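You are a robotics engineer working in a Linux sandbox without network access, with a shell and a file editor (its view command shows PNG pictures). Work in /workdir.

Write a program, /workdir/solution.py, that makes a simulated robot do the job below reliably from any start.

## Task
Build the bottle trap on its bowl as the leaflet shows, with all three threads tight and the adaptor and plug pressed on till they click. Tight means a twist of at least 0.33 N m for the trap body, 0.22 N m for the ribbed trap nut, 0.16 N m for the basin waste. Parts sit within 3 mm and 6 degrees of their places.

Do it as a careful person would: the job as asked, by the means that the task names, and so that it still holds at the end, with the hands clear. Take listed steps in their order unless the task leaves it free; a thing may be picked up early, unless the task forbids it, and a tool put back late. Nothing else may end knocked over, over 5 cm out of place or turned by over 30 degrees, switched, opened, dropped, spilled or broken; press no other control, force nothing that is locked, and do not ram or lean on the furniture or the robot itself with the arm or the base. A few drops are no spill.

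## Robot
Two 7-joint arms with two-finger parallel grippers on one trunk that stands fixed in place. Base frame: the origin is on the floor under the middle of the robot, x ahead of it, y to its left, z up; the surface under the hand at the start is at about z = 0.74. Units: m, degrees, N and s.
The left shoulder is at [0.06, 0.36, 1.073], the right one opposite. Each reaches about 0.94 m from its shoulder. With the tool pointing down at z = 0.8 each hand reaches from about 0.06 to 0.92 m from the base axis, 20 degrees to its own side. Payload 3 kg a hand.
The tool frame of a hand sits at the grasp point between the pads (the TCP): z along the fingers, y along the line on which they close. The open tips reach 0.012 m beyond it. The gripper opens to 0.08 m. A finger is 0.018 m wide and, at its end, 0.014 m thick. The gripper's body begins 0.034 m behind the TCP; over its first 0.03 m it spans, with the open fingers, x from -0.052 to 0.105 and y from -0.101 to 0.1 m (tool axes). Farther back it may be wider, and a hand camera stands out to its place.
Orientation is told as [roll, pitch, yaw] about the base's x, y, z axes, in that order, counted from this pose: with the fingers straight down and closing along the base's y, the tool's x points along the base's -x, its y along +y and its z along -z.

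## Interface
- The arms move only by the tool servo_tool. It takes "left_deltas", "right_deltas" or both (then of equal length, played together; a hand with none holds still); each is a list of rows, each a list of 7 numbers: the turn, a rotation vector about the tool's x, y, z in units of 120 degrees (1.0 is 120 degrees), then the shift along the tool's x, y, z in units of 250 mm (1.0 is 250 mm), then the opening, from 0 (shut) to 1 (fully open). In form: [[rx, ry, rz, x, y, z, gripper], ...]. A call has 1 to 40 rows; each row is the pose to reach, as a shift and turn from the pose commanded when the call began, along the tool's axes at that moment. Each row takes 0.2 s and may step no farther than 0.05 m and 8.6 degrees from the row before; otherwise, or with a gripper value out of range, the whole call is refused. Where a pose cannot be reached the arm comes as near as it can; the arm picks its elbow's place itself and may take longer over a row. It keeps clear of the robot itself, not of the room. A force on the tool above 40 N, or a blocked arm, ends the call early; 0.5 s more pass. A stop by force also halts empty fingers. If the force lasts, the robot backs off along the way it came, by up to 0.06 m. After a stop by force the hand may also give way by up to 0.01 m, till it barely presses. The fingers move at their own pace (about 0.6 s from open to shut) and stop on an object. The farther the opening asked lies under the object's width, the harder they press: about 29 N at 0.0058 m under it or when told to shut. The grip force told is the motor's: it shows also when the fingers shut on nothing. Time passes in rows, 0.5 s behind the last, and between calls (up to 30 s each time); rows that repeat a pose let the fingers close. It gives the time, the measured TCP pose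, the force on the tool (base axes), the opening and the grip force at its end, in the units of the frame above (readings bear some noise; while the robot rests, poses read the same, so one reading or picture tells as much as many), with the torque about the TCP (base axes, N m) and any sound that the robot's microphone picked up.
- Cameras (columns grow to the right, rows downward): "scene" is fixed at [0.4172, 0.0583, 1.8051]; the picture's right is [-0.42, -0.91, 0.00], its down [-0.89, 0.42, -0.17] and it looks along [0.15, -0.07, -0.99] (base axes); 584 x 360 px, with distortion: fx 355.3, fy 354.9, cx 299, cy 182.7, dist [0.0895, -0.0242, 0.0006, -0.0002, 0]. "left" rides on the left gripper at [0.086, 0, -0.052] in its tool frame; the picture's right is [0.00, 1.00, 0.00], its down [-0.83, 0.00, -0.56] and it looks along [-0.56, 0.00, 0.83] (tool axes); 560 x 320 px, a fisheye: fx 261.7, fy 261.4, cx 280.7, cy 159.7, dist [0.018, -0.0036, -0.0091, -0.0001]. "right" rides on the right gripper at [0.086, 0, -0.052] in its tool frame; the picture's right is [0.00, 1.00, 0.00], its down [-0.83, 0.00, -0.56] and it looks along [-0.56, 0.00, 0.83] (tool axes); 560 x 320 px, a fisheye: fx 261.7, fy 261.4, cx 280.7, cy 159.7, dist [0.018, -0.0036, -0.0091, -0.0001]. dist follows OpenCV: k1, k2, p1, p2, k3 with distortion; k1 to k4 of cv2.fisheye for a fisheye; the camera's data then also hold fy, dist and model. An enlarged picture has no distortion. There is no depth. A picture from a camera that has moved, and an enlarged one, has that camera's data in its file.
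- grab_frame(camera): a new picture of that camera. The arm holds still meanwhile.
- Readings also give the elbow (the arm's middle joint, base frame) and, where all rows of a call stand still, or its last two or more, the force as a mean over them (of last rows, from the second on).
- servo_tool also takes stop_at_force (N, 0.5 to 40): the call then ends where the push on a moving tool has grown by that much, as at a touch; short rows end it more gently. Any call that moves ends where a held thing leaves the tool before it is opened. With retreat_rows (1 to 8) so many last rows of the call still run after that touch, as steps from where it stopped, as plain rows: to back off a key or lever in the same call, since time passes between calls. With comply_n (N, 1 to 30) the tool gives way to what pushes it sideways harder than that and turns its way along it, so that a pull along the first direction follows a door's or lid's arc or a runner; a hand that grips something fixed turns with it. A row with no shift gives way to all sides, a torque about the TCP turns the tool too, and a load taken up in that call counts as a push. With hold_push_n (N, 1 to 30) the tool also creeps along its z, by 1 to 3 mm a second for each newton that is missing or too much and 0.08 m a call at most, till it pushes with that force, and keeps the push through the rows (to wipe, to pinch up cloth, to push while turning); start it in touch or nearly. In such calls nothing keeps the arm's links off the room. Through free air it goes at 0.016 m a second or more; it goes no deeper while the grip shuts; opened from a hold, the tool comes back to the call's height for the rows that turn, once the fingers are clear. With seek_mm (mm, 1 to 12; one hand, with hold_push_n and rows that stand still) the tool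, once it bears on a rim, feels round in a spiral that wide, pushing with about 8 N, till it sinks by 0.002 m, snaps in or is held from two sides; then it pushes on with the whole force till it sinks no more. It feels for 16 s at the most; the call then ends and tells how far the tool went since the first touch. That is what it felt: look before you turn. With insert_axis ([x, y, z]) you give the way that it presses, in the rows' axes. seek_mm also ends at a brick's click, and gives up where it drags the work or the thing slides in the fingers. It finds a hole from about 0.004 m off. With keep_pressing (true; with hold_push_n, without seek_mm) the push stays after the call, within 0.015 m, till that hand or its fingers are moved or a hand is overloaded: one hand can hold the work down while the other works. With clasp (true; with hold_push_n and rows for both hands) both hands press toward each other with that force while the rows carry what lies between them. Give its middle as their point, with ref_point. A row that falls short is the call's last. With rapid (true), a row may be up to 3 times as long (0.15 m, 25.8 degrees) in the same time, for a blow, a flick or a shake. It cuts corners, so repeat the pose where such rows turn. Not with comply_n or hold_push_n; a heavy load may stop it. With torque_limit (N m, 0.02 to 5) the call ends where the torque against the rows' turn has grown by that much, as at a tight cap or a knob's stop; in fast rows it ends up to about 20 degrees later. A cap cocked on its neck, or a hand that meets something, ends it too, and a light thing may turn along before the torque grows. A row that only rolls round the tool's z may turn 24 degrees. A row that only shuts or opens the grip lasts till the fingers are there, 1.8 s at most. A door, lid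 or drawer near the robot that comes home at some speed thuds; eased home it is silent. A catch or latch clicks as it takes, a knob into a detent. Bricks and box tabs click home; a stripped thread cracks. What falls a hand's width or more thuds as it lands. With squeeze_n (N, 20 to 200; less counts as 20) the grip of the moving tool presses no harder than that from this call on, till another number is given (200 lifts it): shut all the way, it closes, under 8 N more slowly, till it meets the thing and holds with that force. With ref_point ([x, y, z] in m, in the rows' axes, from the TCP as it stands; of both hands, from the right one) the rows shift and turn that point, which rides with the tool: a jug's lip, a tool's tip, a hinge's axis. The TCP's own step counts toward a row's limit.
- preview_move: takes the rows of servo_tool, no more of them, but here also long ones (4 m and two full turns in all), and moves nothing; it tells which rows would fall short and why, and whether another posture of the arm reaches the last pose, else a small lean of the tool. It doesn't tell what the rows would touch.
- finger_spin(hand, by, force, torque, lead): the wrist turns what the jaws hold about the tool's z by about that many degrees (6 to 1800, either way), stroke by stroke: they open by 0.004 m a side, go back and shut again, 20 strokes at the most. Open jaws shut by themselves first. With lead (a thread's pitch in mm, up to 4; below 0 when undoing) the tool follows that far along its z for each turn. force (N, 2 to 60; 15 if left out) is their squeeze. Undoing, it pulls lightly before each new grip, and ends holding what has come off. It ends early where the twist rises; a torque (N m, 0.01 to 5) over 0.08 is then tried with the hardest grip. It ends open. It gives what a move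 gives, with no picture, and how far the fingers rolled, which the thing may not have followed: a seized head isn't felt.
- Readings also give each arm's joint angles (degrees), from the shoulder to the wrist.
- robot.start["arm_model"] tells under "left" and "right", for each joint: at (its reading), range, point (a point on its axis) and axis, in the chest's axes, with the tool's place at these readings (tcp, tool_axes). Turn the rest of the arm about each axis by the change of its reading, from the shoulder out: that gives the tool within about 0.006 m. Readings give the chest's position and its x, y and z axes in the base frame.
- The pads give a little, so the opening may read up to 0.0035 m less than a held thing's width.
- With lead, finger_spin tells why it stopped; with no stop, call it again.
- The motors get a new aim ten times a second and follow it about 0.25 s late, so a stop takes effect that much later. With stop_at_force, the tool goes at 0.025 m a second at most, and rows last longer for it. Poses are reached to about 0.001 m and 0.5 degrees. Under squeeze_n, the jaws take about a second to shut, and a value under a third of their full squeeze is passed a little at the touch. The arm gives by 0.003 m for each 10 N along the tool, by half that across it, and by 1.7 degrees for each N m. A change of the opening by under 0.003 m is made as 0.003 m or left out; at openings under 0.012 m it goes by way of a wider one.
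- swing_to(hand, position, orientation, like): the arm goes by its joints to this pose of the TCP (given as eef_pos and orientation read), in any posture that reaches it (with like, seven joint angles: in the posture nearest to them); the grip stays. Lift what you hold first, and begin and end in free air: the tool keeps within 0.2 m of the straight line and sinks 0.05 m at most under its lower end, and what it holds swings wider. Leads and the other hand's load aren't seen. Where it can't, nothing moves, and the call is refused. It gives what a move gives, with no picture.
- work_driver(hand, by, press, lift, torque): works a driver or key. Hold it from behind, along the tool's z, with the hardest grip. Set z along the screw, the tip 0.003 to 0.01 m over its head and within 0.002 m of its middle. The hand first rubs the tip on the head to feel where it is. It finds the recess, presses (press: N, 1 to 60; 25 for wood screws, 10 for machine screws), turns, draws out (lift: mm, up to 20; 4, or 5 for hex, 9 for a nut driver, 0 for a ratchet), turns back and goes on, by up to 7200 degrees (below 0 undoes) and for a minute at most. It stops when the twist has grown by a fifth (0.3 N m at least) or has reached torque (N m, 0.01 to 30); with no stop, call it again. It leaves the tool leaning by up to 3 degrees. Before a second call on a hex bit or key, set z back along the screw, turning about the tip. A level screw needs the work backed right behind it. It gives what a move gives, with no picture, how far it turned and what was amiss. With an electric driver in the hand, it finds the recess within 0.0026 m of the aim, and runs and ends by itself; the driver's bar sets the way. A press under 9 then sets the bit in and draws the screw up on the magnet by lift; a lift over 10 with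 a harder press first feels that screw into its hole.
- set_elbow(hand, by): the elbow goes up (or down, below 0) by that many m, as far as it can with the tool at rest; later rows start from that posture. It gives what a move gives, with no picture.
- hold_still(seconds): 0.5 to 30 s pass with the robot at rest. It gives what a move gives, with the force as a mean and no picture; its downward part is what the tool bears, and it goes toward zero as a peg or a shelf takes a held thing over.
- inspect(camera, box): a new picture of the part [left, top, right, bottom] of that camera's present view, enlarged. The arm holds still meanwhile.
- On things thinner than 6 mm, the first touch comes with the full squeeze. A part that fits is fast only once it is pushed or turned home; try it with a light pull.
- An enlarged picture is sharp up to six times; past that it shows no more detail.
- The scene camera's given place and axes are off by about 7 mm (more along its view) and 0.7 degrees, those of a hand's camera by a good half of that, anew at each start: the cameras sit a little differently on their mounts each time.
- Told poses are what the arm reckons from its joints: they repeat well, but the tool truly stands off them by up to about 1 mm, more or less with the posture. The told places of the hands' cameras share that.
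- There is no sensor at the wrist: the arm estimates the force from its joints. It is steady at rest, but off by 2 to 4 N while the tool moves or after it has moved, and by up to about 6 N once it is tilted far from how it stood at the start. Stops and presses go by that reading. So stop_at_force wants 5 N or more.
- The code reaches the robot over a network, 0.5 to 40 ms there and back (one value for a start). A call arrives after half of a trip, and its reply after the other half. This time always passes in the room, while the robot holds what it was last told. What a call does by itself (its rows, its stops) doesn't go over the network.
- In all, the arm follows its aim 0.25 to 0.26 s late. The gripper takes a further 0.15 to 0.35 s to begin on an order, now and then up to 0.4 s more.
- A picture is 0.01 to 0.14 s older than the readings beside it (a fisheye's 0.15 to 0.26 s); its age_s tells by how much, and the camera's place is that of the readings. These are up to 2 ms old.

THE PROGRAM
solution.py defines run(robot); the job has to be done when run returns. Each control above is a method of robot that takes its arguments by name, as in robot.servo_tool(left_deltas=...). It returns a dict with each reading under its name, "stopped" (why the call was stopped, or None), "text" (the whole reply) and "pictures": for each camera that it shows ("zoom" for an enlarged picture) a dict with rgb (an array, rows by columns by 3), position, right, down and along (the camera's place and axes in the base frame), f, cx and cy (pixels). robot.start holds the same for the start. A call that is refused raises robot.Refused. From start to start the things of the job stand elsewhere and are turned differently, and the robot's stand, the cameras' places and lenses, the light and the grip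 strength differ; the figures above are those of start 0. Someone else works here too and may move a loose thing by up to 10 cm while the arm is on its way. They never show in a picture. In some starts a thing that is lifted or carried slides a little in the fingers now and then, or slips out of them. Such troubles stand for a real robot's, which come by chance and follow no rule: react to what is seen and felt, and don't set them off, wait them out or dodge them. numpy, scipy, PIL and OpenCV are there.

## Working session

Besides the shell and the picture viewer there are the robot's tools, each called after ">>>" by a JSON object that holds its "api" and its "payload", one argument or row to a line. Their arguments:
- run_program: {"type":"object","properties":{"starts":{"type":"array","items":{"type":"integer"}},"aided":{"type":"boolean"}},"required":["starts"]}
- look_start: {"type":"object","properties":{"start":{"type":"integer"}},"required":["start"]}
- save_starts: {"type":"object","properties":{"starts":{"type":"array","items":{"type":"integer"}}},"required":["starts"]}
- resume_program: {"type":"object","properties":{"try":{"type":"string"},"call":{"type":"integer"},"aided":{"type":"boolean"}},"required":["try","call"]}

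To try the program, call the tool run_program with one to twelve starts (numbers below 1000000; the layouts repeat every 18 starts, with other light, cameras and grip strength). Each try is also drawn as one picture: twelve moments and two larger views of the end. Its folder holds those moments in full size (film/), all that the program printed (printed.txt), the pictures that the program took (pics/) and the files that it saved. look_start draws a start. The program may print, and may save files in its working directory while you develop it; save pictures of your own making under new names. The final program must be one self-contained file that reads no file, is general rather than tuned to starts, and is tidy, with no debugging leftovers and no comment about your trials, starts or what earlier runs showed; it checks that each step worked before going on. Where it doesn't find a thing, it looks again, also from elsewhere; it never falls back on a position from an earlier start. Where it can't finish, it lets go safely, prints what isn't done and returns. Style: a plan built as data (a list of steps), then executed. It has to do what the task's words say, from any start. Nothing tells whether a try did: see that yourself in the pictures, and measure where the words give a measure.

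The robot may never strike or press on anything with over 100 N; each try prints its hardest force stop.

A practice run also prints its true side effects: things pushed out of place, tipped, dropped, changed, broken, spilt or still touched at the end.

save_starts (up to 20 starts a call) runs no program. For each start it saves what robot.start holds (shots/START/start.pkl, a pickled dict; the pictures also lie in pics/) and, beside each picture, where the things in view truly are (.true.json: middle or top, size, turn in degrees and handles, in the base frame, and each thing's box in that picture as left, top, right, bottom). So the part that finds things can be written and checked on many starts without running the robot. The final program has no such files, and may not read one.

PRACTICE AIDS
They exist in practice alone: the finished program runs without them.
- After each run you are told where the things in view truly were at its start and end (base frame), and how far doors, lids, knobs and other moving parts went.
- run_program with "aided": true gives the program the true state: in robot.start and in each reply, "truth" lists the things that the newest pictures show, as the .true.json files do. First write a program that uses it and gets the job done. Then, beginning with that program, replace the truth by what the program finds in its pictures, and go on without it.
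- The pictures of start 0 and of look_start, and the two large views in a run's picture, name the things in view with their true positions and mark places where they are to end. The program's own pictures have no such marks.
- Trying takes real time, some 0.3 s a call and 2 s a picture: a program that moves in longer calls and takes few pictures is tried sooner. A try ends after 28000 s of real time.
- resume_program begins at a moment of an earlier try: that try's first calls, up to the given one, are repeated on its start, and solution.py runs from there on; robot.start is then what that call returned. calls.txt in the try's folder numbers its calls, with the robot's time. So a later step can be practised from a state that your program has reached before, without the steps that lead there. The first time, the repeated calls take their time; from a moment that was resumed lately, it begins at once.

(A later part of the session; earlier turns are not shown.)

```bash
cd /workdir && cat dev/cfg.json && ls -d tries/04* 2>/dev/null; ls; cat dev/lm.sh dev/lg.sh; cat src/g_plan.py
```

```text
{"mishaps": 6, "keep": 1, "resume": {"463": {"state": "039_start230/state6.pkl", "patch": "bench.poses['pipe']=step.seat(bench); bench.toppled={'pipe'}", "stop": "put the cone seal onto the inlet pipe"}}}NOTES.md
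__pycache__
base0.py
base1.py
build.sh
dev
last.sh
m1.py
mont.py
pics
runs
shots
solution.py
src
start0
view
#!/bin/bash
# lm.sh run from-call to-call [width]: log with moves
awk -v a=$2 -v b=$3 '{n=substr($1,2)+0} n>=a && n<=b' /workdir/runs/$1/log.txt | sed 's/ true \[.*ft/ ft/; s/stopped in row//; s/ Tz[-0-9.]* q7 [-0-9]*//; s/([a-z]* hand)://; s/  */ /g; s/servo/s/' | cut -c1-${4:-140}
#!/bin/bash
# lg.sh run [from-step] [width]: log without moves
awk -v s="${2:-0}" '/=== /{on=($4>=s)} on' /workdir/runs/$1/log.txt | grep -v '  \. ' | grep -v '_bowl share.*XX' | sed 's/ true \[.*//' | cut -c1-${3:-170}
# ---------------------------------------------------------------- the plan (heights in mm above the bowl's foot)

@dataclass(frozen=True)
class Survey:
    name = None

    def __str__(self):
        return "find the board and the parts"

    def do(self, fitter):
        fitter.survey()


@dataclass(frozen=True)
class Clear:
    """Move the parts that the growing trap would wall in, and those that its outlet would sweep away:
    it passes within radius of the bowl's axis, above height."""
    radius: float
    height: float
    name = None

    def __str__(self):
        return "make room round the bowl"

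    def in_the_way(self, fitter):
        foresight = copy(fitter)
        bench = foresight.bench = deepcopy(fitter.bench)
        for step in [step for step in PLAN if isinstance(step, Put)]:
            points = apply(inverse(bench.board), bench.skin(step.name)) / MM
            swept = np.any((length(points[:, :2]) < self.radius) & (points[:, 2] > self.height))
            if swept or not (foresight.choose(step.name) or foresight.choose(step.name, flipping=True)):
                yield step.name
            bench.poses[step.name] = bench.seat("bowl", step.height) @ turn("z", -90)

    def do(self, fitter):
        for name in PARTS:
            if name not in fitter.bench.poses:
                fitter.search(name)
        for name in list(self.in_the_way(fitter)):
            fitter.put_aside(fitter.pick(name))


@dataclass(frozen=True)
class Put:
    """Set a part onto another, with its foot at height; it may slide the last mm of fall by itself.
    A part that isn't round points bearing degrees left of ahead."""
    name: str
    onto: str
    height: float
    fall: float = 3.5
    bearing: float = 0

    def __str__(self):
        return f"put the {PARTS[self.name].title} onto the {PARTS[self.onto].title}"

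    def seat(self, bench):
        return bench.seat(self.onto, self.height) @ turn("z", self.bearing)

    def sits(self, bench):
        pose, above = bench.poses[self.name], bench.height(self.name) - self.height
        return above < 3.5 and tilt(pose) < 7 and length((pose - self.seat(bench))[:2, 3]) < 3.5 * MM

    def do(self, fitter):
        bench, name, ring = fitter.bench, self.name, PARTS[self.name].wall
        if bench.on_trap(bench.poses.get(name, bench.hints.get(name)), 0.02 if name in bench.poses else 0.06):
            with suppress(Mishap):
                fitter.examine(fitter.nearest(bench.board[:3, 3]), name, self.seat(bench))
        if not (bench.on_trap(bench.poses.get(name)) and (ring or self.sits(bench))):
            arm = fitter.fetch(name, self.seat(bench))
            fitter.set_down(arm, self.seat(bench), self.fall * MM, self.onto)
            fitter.examine(arm, name, self.seat(bench))
        if ring and not self.sits(bench):
            fitter.examine(fitter.settle(name, self.seat(bench)), name, self.seat(bench))
        if not self.sits(bench):
            raise Mishap(f"the {PARTS[name].title} does not sit right")
        bench.mount(name, self.height)


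@dataclass(frozen=True)
class Prove:
    """The ends of a part look alike, but only its top grips the part that is named in by, and holds it above height.
    So if it has toppled, try that part on it, and turn it over if there is no grip."""
    name: str
    by: str
    height: float

    def __str__(self):
        return f"make sure that the {PARTS[self.name].title} is the right way up"

    def do(self, fitter):
        bench, name = fitter.bench, self.name
        if name not in bench.toppled:
            return
        seat = bench.seat(name, self.height + 1)
        arm = fitter.fetch(self.by, seat)
        fitter.offer(arm, seat, 0.008, name)
        gripped = (arm.pose @ arm.load.pose - bench.board)[2, 3] > self.height * MM
        arm.rise(0.03)
        fitter.put_aside(arm)
        fitter.examine(arm, name, bench.poses[name])
        if not gripped:
            arm = fitter.pick(name)
            arm.load.pose = arm.load.pose @ PARTS[name].shape.flip
            fitter.hand_over(arm)
            raise Mishap(f"the {PARTS[name].title} was upside down")


@dataclass(frozen=True)
class Screw:
    """Turn a part down to height, then take it at band and tighten it to torque (N m) and a margin for the reading.
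    The other hand holds the part that is named in against."""
    name: str
    height: float
    torque: float
    band: tuple
    against: str = None

    def __str__(self):
        return f"screw the {PARTS[self.name].title} tight"

    def do(self, fitter):
        bench, name, part = fitter.bench, self.name, PARTS[self.name]
        if self.against:
            fitter.steady(self.against, (21, 9))
        for margin in (0.15, 0.15, 0.13, 0.11, 0.09):
            arm, grip = fitter.stand_over(name, bench.poses[name], [arm for arm in fitter.arms if not arm.engaged], all_round(part.top))
            fitter.examine(arm, name, bench.poses[name])
            fitter.straddle(arm, name, bench.poses[name], grip)
            snug = "twist" in arm.spin(by=1500, force=15, torque=1.25 * self.torque + 0.02, lead=2.5)["text"]
            arm.rise(0.05)
            fitter.examine(arm, name, bench.poses[name])
            if not snug or bench.height(name) > self.height + 2.5:
                continue
            pose = bench.poses[name]
            grips = all_round(self.band) if part.shape.round else [Grip(self.band, side * pose[:3, 1]) for side in (1, -1)]
            arm, grip = fitter.stand_over(name, pose, [arm], grips)
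            fitter.straddle(arm, name, pose, grip)
            fitter.clasp(arm, name, grip)
            tight = fitter.tighten(arm, self.torque + margin)
            arm.set_jaws(grip.opening)
            arm.rise(HOVER)
            if tight:
                bench.mount(name, self.height)
                if self.against:
                    fitter.park(arm)
                    fitter.back_off(fitter.other(arm))
                return
        raise Mishap(f"the {part.title} does not get tight")


@dataclass(frozen=True)
class Press:
    """Push a part down to height till it clicks, with the fingertips that many mm apart."""
    name: str
    height: float
    opening: float

    def __str__(self):
        return f"press the {PARTS[self.name].title} on till it clicks"

    def do(self, fitter):
        bench, name = fitter.bench, self.name
        arm, grip = fitter.stand_over(name, bench.poses[name], fitter.arms, all_round(PARTS[name].top))
        fitter.examine(arm, name, bench.poses[name])
        depth = (bench.height(name) - self.height + 22) * MM
        if "snap" in fitter.push(arm, name, bench.poses[name], grip, self.opening * MM, depth, 33)["text"]:
            bench.clicked.add(name)
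        fitter.examine(arm, name, bench.poses[name])
        if name not in bench.clicked or bench.height(name) > self.height + 2.5:
            raise Mishap(f"the {PARTS[name].title} did not click home")
        bench.mount(name, self.height)


PLAN = [
    Survey(),
    Clear(radius=80, height=53),
    Put("seal", onto="bowl", height=40),
    Put("dip", onto="bowl", height=20),
    Put("body", onto="dip", height=50, bearing=102),
    Screw("body", height=44, torque=0.33, band=(27.6, 48)),
    Put("pipe", onto="body", height=68, fall=12),
    Prove("pipe", by="adaptor", height=143),
    Put("cone", onto="pipe", height=120),
    Put("slip", onto="pipe", height=125),
    Put("nut", onto="pipe", height=117, fall=15),
    Screw("nut", height=111, torque=0.22, band=(24.4, 13)),
    Put("adaptor", onto="pipe", height=149),
    Press("adaptor", height=138, opening=36),
    Put("waste", onto="adaptor", height=167),
    Screw("waste", height=160, torque=0.16, band=(29.1, 45), against="adaptor"),
    Put("plug", onto="waste", height=185),
    Press("plug", height=184, opening=0),
]
ATTEMPTS = 8


def run(robot):
    fitter, done, failures = Fitter(robot), [], Counter()
    while len(done) < len(PLAN):
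        step = PLAN[len(done)]
        fitter.setbacks = failures[step]
        if failures[step] == ATTEMPTS:
            break
        try:
            fitter.free_hands()
            step.do(fitter)
            done.append(step)
        except Mishap as mishap:
            print(f"While trying to {step}: {mishap}.")
            failures[step] += 1
            if isinstance(mishap, Drop):
                fitter.bench.lose(mishap.name, mishap.pose)
            while done and done[-1].name and done[-1].name not in fitter.bench.stack:
                done.pop()
    fitter.finish()
    for step in PLAN[len(done):]:
        print(f"Not done: {step}.")
    if len(done) == len(PLAN):
        print("The bottle trap is built.")
```

```bash
cd /workdir && ls runs/040_start230; dev/lm.sh 040_start230 0 400 170 | tail -150
```

```text
calls.txt
film
film.png
log.txt
ov001_pipe.jpg
ov002_adaptor.jpg
ov003_adaptor.jpg
ov004_adaptor.jpg
ov005_pipe.jpg
ov006_adaptor.jpg
ov007_adaptor.jpg
ov008_pipe.jpg
ov009_pipe.jpg
ov010_pipe.jpg
ov011_pipe.jpg
ov012_pipe.jpg
ov013_pipe.jpg
ov014_pipe.jpg
ov015_pipe.jpg
ov016_pipe.jpg
ov017_pipe.jpg
ov018_body.jpg
ov019_pipe.jpg
ov020_adaptor.jpg
ov021_adaptor.jpg
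ov022_adaptor.jpg
ov023_pipe.jpg
ov024_adaptor.jpg
ov025_adaptor.jpg
ov026_pipe.jpg
ov027_pipe.jpg
ov028_pipe.jpg
ov029_pipe.jpg
ov030_pipe.jpg
ov031_pipe.jpg
ov032_pipe.jpg
ov033_pipe.jpg
ov034_pipe.jpg
ov035_pipe.jpg
ov036_pipe.jpg
ov037_pipe.jpg
ov038_pipe.jpg
ov039_slip.jpg
ov040_slip.jpg
ov041_slip.jpg
pics
printed.txt
shots.pkl
solution.py
state6.pkl
state7.pkl
[191 570s] . r s2 [ 544.2 -279.8 829.2] [-0.2 0.2 0.6] w46.4 g0 F[-0.9 -1.8 1.8] 
[192 572s] . r s4 [ 543.8 -280. 859.3] [-0.3 0.2 0.6] w46.4 g0 F[-0.2 -0.8 -0.7] 
[192 572s] === 6 put the inlet pipe onto the trap body (try 0) real 956s cpu 11s
[192 572s] choose pipe seat ('right', 0, 0, [0.0, 1.0, 0.0])
[193 574s] . r s5 [ 544. -279.8 899.4] [-0.2 0.1 0.1] w46.4 g0 F[-1.5 -1.5 0.3] 
[194 575s] . r s2 [ 544. -279.8 899.4] [-0.2 0.1 0.1] w58.5 g0 F[-1.6 -1.5 0.3] 
[195 575s] ov015_pipe share 0.91 moved [ 0. 0.1 -0.6] err [ 0.1 0.1 -1.1] tilt 0/0 ft [0.752, 0.84]
[196 577s] . r s2 [ 543.4 -279.9 874. ] [-0.2 0.1 0.1] w58.5 g0 F[-0.7 -0.5 0.9] 
[197 581s] . r s19 [ 543.6 -280. 829.1] [-0.2 0.1 0.1] w58.5 g0 F[ 0.3 -0.7 1.5] 
[198 583s] . r s3 [ 543.7 -280. 829.1] [-0.3 0.1 0.1] w30.3 g35 F[ 0.3 -0.6 1.5] 
[199 584s] . r s4 [ 543.7 -280. 858.9] [-0.3 0.1 0.1] w30.3 g34 F[-0.9 -0.5 0.2] 
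[200 587s] . r s11 [582.5 -99.9 988.1] [-0.3 0.1 0.1] w30.3 g35 F[-1. -1.4 0.3] 
[201 587s] ov016_pipe share 0.65 moved [-0.7 -0.2 0.5] err [-0.2 0.1 0. ] tilt 1/0 ft [0.911, 0.999]
[201 587s] ov017_pipe share 0.65 moved [-0.5 -0.2 0.3] err [ 0. 0.1 -0.2] tilt 1/0 ft [0.911, 0.999]
[201 587s] ov018_body share 0.40 moved [-0.9 0. -0.1] err [-0.5 0. -0.1] tilt 0/0 ft [0.796, 0.872]
[202 589s] . r s3 [ 582.4 -100.2 958.6] [-0.5 -0.6 0.1] w30.3 g34 F[-1.1 -0.6 1. ] 
[203 595s] . r s26 [582.6 -99.9 897.3] [-0.5 -0.6 0.1] w30.3 g35 F[-1.7 -1.1 1.5] 26 TOUCH
[204 597s] . r s2 [582.5 -99.9 897.3] [-0.5 -0.6 0.1] w46.2 g0 F[-1.6 -1. 1.3] 
[205 598s] . r s4 [ 582.4 -100. 927.5] [-0.5 -0.6 0.1] w46.2 g0 F[-0.1 -0.8 -0.3] 
[206 600s] . r s5 [574.4 -99.4 975.7] [-0.4 0.1 -3.6] w46.2 g0 F[-1.3 -1.2 1.1] 
[207 600s] ov019_pipe share 0.80 moved [ 0.2 -0. -0.8] err [-0.6 -0.1 -1.2] tilt 0/0 ft [0.82, 0.908]
[207 600s] done: err [-0.6 -0.1 -0.5] tilt 0/0 ft [0.82, 0.908]
[207 600s] === 7 make sure that the inlet pipe is the right way up (try 1) real 1028s cpu 15s
[207 600s] choose adaptor seat ('right', 0, 0, [-0.26, 0.97, 0.0])
[208 604s] . r s10 [448.6 -9.8 853.8] [-0.3 0. 14.9] w46.2 g0 F[-0.8 -0.7 1.4] 
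[209 605s] . r s2 [448.6 -9.9 853.8] [-0.3 0. 14.9] w64.3 g0 F[-0.8 -0.7 1.4] 
[210 605s] ov020_adaptor share 0.81 moved [ 0.2 1.1 -0.4] err [-0.1 0.1 -0.8] tilt 1/0 ft [0.752, 0.788]
[211 606s] . r s2 [448. -8.6 828.8] [-0.3 0.1 14.9] w64.3 g0 F[-1. -1.8 0.7] 
[212 611s] . r s19 [448.2 -9.3 783.7] [-0.3 0.1 14.9] w64.3 g0 F[-0.6 -1.1 1.7] 
[213 613s] . r s3 [448.2 -9.4 783.6] [-0.3 0.1 14.8] w48.5 g35 F[-0.7 -1. 1.2] 
[214 614s] . r s4 [448.7 -9.1 813.9] [-0.3 0.1 14.8] w48.5 g35 F[-1.8 -0.8 -0.5] 
[215 617s] . r s11 [ 583.9 -100.3 978.6] [-0.5 0.3 35.6] w48.5 g35 F[-1.6 -1.4 -0.5] 
[216 617s] ov021_adaptor share 0.57 moved [ 0.1 -1. -0.2] err [-0.2 0.1 -0.6] tilt 1/0 ft [0.946, 0.983]
[216 617s] ov022_adaptor share 0.58 moved [ 0.1 -0.7 -0.2] err [-0.3 0.4 -0.7] tilt 1/0 ft [0.946, 0.983]
[216 617s] ov023_pipe share 0.58 moved [ 0.2 -0.4 -0. ] err [-0.5 -0.5 -0.5] tilt 0/0 ft [0.82, 0.908]
[217 619s] . r s3 [ 584.1 -100.1 948.4] [-0.7 -0.3 35.5] w48.5 g35 F[ 0. -0.7 0.2] 
[218 622s] . r s12 [ 583.7 -100. 932.3] [-0.7 -0.2 35.6] w48.5 g35 F[-0.4 -0.5 1.7] 10 TOUCH
[219 623s] . r s4 [584.3 -99.7 962.3] [-0.6 -0.2 35.5] w48.5 g35 F[-0.6 -0.9 -0.3] 
[220 627s] . r s11 [447.3 -10.5 824.7] [-0.7 -0.6 10.8] w49.6 g32 F[-2.9 -4. 3.2] 
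[221 627s] ov024_adaptor share 0.32 moved [17.3 3.3 2.9] err [ 4.3 2.8 -8.8] tilt 29/70 ft [0.785, 0.855]
[221 627s] ov025_adaptor share 0.13 moved [ 0.1 -0.2 0. ] err [-4.7 1.1 -9.5] tilt 0/70 ft [0.785, 0.855]
[222 629s] . r s4 [448.6 -7.6 793.2] [ 0.1 -0.4 11.5] w49.5 g31 F[-0.4 0. 0.9] 
[223 631s] . r s8 [448. -10.3 781.8] [ 0.2 -0.3 11.7] w49.5 g31 F[-2. 0.2 0.6] 
[224 632s] . r s2 [447.7 -10.1 781. ] [-0.3 -0.4 11.6] w64.4 g0 F[-0.7 -0.5 0.3] 
[225 633s] . r s4 [447.7 -10.6 810.3] [-0.3 -0.4 11.6] w64.4 g0 F[-0.7 -1. 0.7] 
[226 636s] . r s11 [ 575. -100.3 976.3] [ 0. 0. -3.6] w64.4 g0 F[-0.9 -1.3 -0.3] 
[227 636s] ov026_pipe share 0.19 moved [-4.5 -6.6 51.2] err [ 67. -96.3 136.4] tilt 7/96 ft [0.752, 0.804]
[228 641s] . r s18 [ 582.5 -109.1 976.4] [ 0.1 0.1 76.4] w64.4 g0 F[-1.3 -0.5 0.6] 
[229 641s] ov027_pipe share 0.40 moved [-1.2 -1.2 40.6] err [ 73. -105.3 121.9] tilt 26/96 ft [0.752, 0.804]
[230 647s] . r s26 [577.2 -93.9 976.2] [ 0.3 0.2 -53.6] w64.4 g0 F[-0.9 -1. -0.1] 
[231 647s] ov028_pipe share 0.18 moved [ 4.4 3.5 50.9] err [ 83.7 -72.3 135.1] tilt 14/96 ft [0.752, 0.804]
[231 647s] MISHAP the inlet pipe is not on the trap
[231 647s] === 6 put the inlet pipe onto the trap body (try 0) real 1165s cpu 21s
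[232 650s] . r s7 [575.4 -94.5 975.8] [ -0.2 0. -33.6] w64.4 g0 F[-0.7 -0.1 -0.2] 
[233 650s] ov029_pipe share 0.28 moved [ 5.9 -1.7 41.5] err [ 79. -83.8 126.9] tilt 4/96 ft [0.752, 0.804]
[234 656s] . r s23 [ 580.9 -108.2 975.8] [ 0. 0.2 76.3] w64.4 g0 F[-1.5 -0.9 0.8] 
[235 656s] ov030_pipe share 0.52 moved [-1.8 -1.5 48.2] err [ 64.2 -104.7 128.9] tilt 27/96 ft [0.752, 0.804]
[235 656s] choose pipe seat ('right', 30, 0, [-0.97, 0.26, 0.0])
[236 659s] . r s5 [ 568.1 -130.8 1006.4] [-3.4 3.2 73. ] w64.4 g0 F[-1.2 -0.7 0.4] 
[237 660s] . r s2 [ 568.1 -130.7 1006.4] [-3.3 3.2 73. ] w58.5 g0 F[-1.2 -0.6 0.4] 
[238 660s] ov031_pipe share 0.53 moved [-3. 0. -1.1] err [ 59.3 -104.7 127.4] tilt 28/96 ft [0.752, 0.804]
[239 661s] . r s2 [ 561.1 -131.8 980.9] [-5.3 2.3 71.9] w58.5 g0 F[-1.1 -0.3 0.8] 
[240 666s] . r s19 [ 561.5 -131.9 935.7] [-5.3 2.4 71.9] w58.5 g0 F[-2.4 -1.4 1. ] 
[241 668s] . r s3 [ 561.4 -131.9 935.6] [-5.3 2.4 71.9] w0.0 g27 F[-2.5 -1.5 0.9] 
[242 669s] . r s2 [ 561.4 -131.9 935.6] [-5.3 2.4 71.9] w58.1 g0 F[-2.4 -1.5 0.9] 
[242 669s] MISHAP the fingers missed the inlet pipe
[242 669s] === 6 put the inlet pipe onto the trap body (try 1) real 1196s cpu 24s
[243 671s] . r s7 [ 582.4 -109.2 976.3] [ 0.1 0.3 86.5] w58.1 g0 F[-0.6 -0.5 0.1] 
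[244 671s] ov032_pipe share 0.35 moved [-4.2 -3. 47.8] err [ 69.9 -106.9 129.1] tilt 26/96 ft [0.752, 0.804]
[245 673s] . r s7 [ 585.3 -109.3 976.3] [ 0.2 0. 106.4] w58.1 g0 F[-0.8 -1.4 -0.5] 
[246 673s] ov033_pipe share 0.23 moved [ 3.8 -6.9 47.1] err [ 87.9 -75.9 128.3] tilt 26/96 ft [0.752, 0.804]
[247 681s] . r s31 [577.6 -92.8 976.5] [ -0.1 -0.2 -53.7] w58.1 g0 F[-2. -0.8 0.3] 
[248 681s] ov034_pipe share 0.14 moved [-4.2 -5.4 47.5] err [ 68.7 -70.2 128. ] tilt 28/96 ft [0.752, 0.804]
[249 684s] . r s10 [521.3 -88.5 996.8] [ -0.2 -0.2 -13.4] w58.1 g0 F[-1.8 -0.8 0.5] 
[251 688s] . r s19 [ 555.2 -155.9 997.4] [ 0.2 -0.1 66.7] w58.1 g0 F[-1.4 -1. 0.9] 
[252 688s] hunt pipe x1 0.18 0s err [109.6 1.3 5.2] tilt 5/96 ft [0.752, 0.804] [np.float64(0.0), np.float64(0.0)]
[252 688s] hunt pipe x49 0.38 2s err [251.7 -59.5 -26.3] tilt 91/96 ft [0.752, 0.804] [np.float64(0.27), np.float64(0.19)]
[253 695s] . r s17 [742.1 -73.1 853.4] [-0.2 -0.1 -7.9] w58.1 g0 F[-0.7 -0.8 0.7] 
[254 695s] ov035_pipe share 0.50 moved [ 4.6 -1.7 11.6] err [256.5 -61.2 -15.5] tilt 92/96 ft [0.752, 0.804]
[255 701s] . r s26 [ 359.7 -558.5 1151.3] [ -0.1 0.1 -30.3] w58.1 g0 F[ 0. -1. 0.5] 
[256 707s] . l s29 [ 464.4 332. 1105.5] [ 0.1 0. 52.5] w51.5 g0 F[-0.5 -0.3 0.6] 
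[258 714s] . l s29 [ 435.4 166.8 1104.3] [-0.1 0. 28.1] w51.5 g0 F[-0.7 0.6 1.1] 
[260 720s] . l s29 [ 421.5 -6. 1104.8] [ 0. -0.1 8.4] w51.5 g0 F[-0.8 0.9 -0.1] 
[262 726s] . l s26 [ 361.6 560.3 1148. ] [ 0. 0.3 29.7] w51.5 g0 F[-0.6 0. 1.1] 
[263 732s] . r s29 [ 481.3 -308.9 1103.9] [ 0.1 0. 62.8] w58.1 g0 F[-1.1 -0.7 0.7] 
[265 736s] . r s14 [ 444.9 -488.2 1103.7] [ 0.1 -0.2 38.3] w58.1 g0 F[-0.9 -1.1 0.1] 
[267 740s] . r s14 [ 426.4 -651. 1103.6] [-0.1 0. 16.4] w58.1 g0 F[-1.9 0.1 0.9] 
[268 740s] hunt pipe x1 0.16 0s err [ 95.5 -10. 13. ] tilt 4/96 ft [0.752, 0.804] [np.float64(0.0), np.float64(0.0)]
[268 740s] hunt pipe x49 0.42 6s err [255.8 94.9 -29.2] tilt 89/96 ft [0.752, 0.804] [np.float64(0.0), np.float64(0.0)]
[269 749s] . r s12 [ 360. -560.3 1149.9] [ 0. -0.2 -29.6] w58.1 g0 F[-1.1 -1.1 1.6] 
[270 756s] . l s31 [750.1 87.5 853.6] [ 0. -0.1 -21.7] w51.5 g0 F[-0.4 -1.1 0.6] 
[271 756s] ov036_pipe share 0.70 moved [16.5 -5.4 -8.4] err [273.1 89.5 -38.6] tilt 90/96 ft [0.752, 0.804]
[271 756s] choose pipe seat None
[271 756s] choose pipe None
[271 756s] choose pipe flip None
[271 756s] choose pipe seat tight None
[271 756s] choose pipe tight None
[271 756s] choose pipe flip tight None
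[271 756s] MISHAP there is no way to take the inlet pipe
[271 756s] === 6 put the inlet pipe onto the trap body (try 2) real 1317s cpu 38s
[272 760s] . l s16 [751.6 168.1 997.3] [ 0.2 0.2 -58.1] w51.5 g0 F[ 0.9 -0.8 0.4] 
[274 766s] . l s21 [728.4 96.4 996.3] [-0.1 0.3 21.2] w51.5 g0 F[-1.3 -0.4 0.7] 
[275 766s] hunt pipe x1 0.00 0s err [204.7 139.5 21.4] tilt 5/96 ft [0.752, 0.804] [np.float64(0.0), np.float64(0.0)]
[275 766s] hunt pipe x49 0.40 2s err [259.7 96.5 -30.6] tilt 92/96 ft [0.752, 0.804] [np.float64(0.21), np.float64(0.17)]
[276 772s] . l s17 [750.8 78.3 849.8] [-0.1 -0.1 8.3] w51.5 g0 F[-0.1 0. -0.3] 
[277 772s] ov037_pipe share 0.58 moved [10.6 -4.1 -3.3] err [271.6 92.3 -35.1] tilt 94/96 ft [0.752, 0.804]
[277 772s] choose pipe seat None
[277 772s] choose pipe None
[277 772s] choose pipe flip None
[277 772s] choose pipe seat tight None
[277 772s] choose pipe tight None
[277 772s] choose pipe flip tight None
[277 772s] MISHAP there is no way to take the inlet pipe
[277 772s] === 6 put the inlet pipe onto the trap body (try 3) real 1343s cpu 41s
[278 777s] . l s21 [752. 86.5 996.7] [ 0.1 -0.2 -64.7] w51.5 g0 F[-0.1 0. -0.3] 
[280 782s] . l s20 [720.7 17.8 996.9] [-0.2 -0.1 15. ] w51.5 g0 F[ 0. -0.8 1.5] 
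[281 782s] hunt pipe x1 0.00 0s err [207.5 136.3 9. ] tilt 1/96 ft [0.752, 0.804] [np.float64(0.0), np.float64(0.0)]
[281 782s] hunt pipe x49 0.38 2s err [259.9 98.5 -29.7] tilt 90/96 ft [0.752, 0.804] [np.float64(0.18), np.float64(0.0)]
[282 788s] . l s16 [752. 89.3 850.6] [ -0.2 0. -21.4] w51.5 g0 F[ 0.8 -0.1 1.2] 
[283 788s] ov038_pipe share 0.67 moved [-0.1 -0.1 2.3] err [258.7 98.3 -25.8] tilt 88/96 ft [0.752, 0.804]
[283 788s] choose pipe seat None
[283 788s] choose pipe None
[283 788s] choose pipe flip None
[283 788s] choose pipe seat tight None
[283 788s] choose pipe tight None
[283 788s] choose pipe flip tight None
[283 788s] choose slip ('left', 0, 0, [0.87, 0.5, 0.0])
[283 788s] choose slip ('left', 0, 0, [0.5, 0.87, 0.0])
[284 792s] . l s15 [640.3 49. 838.3] [ -0.4 -0.2 -30.5] w51.5 g0 F[0.8 0.3 1.1] 
[285 794s] . l s2 [640.4 49. 838.5] [ -0.4 -0.2 -30. ] w58.5 g0 F[ 0.5 -0.2 1.6] 
[286 794s] ov039_slip share 0.92 moved [2.3 0.6 0.4] err [-0.1 0.4 0.3] tilt 1/0 ft [0.761, 0.765]
[287 795s] . l s2 [643. 49.9 813.5] [ -0.4 -0.1 -30. ] w58.5 g0 F[0.4 0. 1. ] 
[288 799s] . l s19 [643.2 49.8 768.7] [ -0.5 -0.2 -30. ] w58.5 g0 F[ 0. -0.4 1.9] 
[289 802s] . l s3 [643. 49.5 768.4] [ -0.5 -0.3 -30.1] w38.8 g20 F[-0.3 -0.8 1.4] 
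[290 803s] . l s4 [642.5 50.3 798.4] [ -0.4 -0.2 -30. ] w38.8 g21 F[-0.7 -0.3 0.5] 
[291 810s] . l s27 [502. 65.4 798.9] [ -0.5 -0.5 -120.3] w38.8 g20 F[0.2 0.4 0.4] 
[292 810s] ov040_slip share 0.54 moved [-0.8 -1. 3.6] err [-1. -1.5 1. ] tilt 2/7 ft [0.791, 0.801]
[292 810s] ov041_slip share 0.30 moved [-0.1 -0.2 0.3] err [-0.3 -0.7 -2.3] tilt 0/7 ft [0.791, 0.801]
[293 812s] . l s4 [502.9 65.9 765.4] [ 1.2 -1.9 -120.3] w38.8 g20 F[-0.6 -1.2 1. ] 
[294 813s] . l s8 [502.8 65.6 765.4] [ 1.2 -2. -120.3] w38.8 g20 F[-0.5 -1.7 1.5] 3 TOUCH
[295 814s] . l s2 [503.4 66. 765.6] [ 1.2 -1.9 -120.4] w54.7 g0 F[-0.4 -1.2 1. ] 
[296 816s] . l s4 [502.9 65.9 794.8] [ 1.2 -2. -120.3] w54.7 g0 F[ 0.1 -0.1 1. ] 
[296 816s] choose pipe seat None
[296 816s] choose pipe None
[296 816s] choose pipe flip None
[296 816s] choose pipe seat tight None
[296 816s] choose pipe tight None
[296 816s] choose pipe flip tight None
[296 816s] MISHAP there is no way to take the inlet pipe
[296 816s] END real 1425s cpu 47s
```

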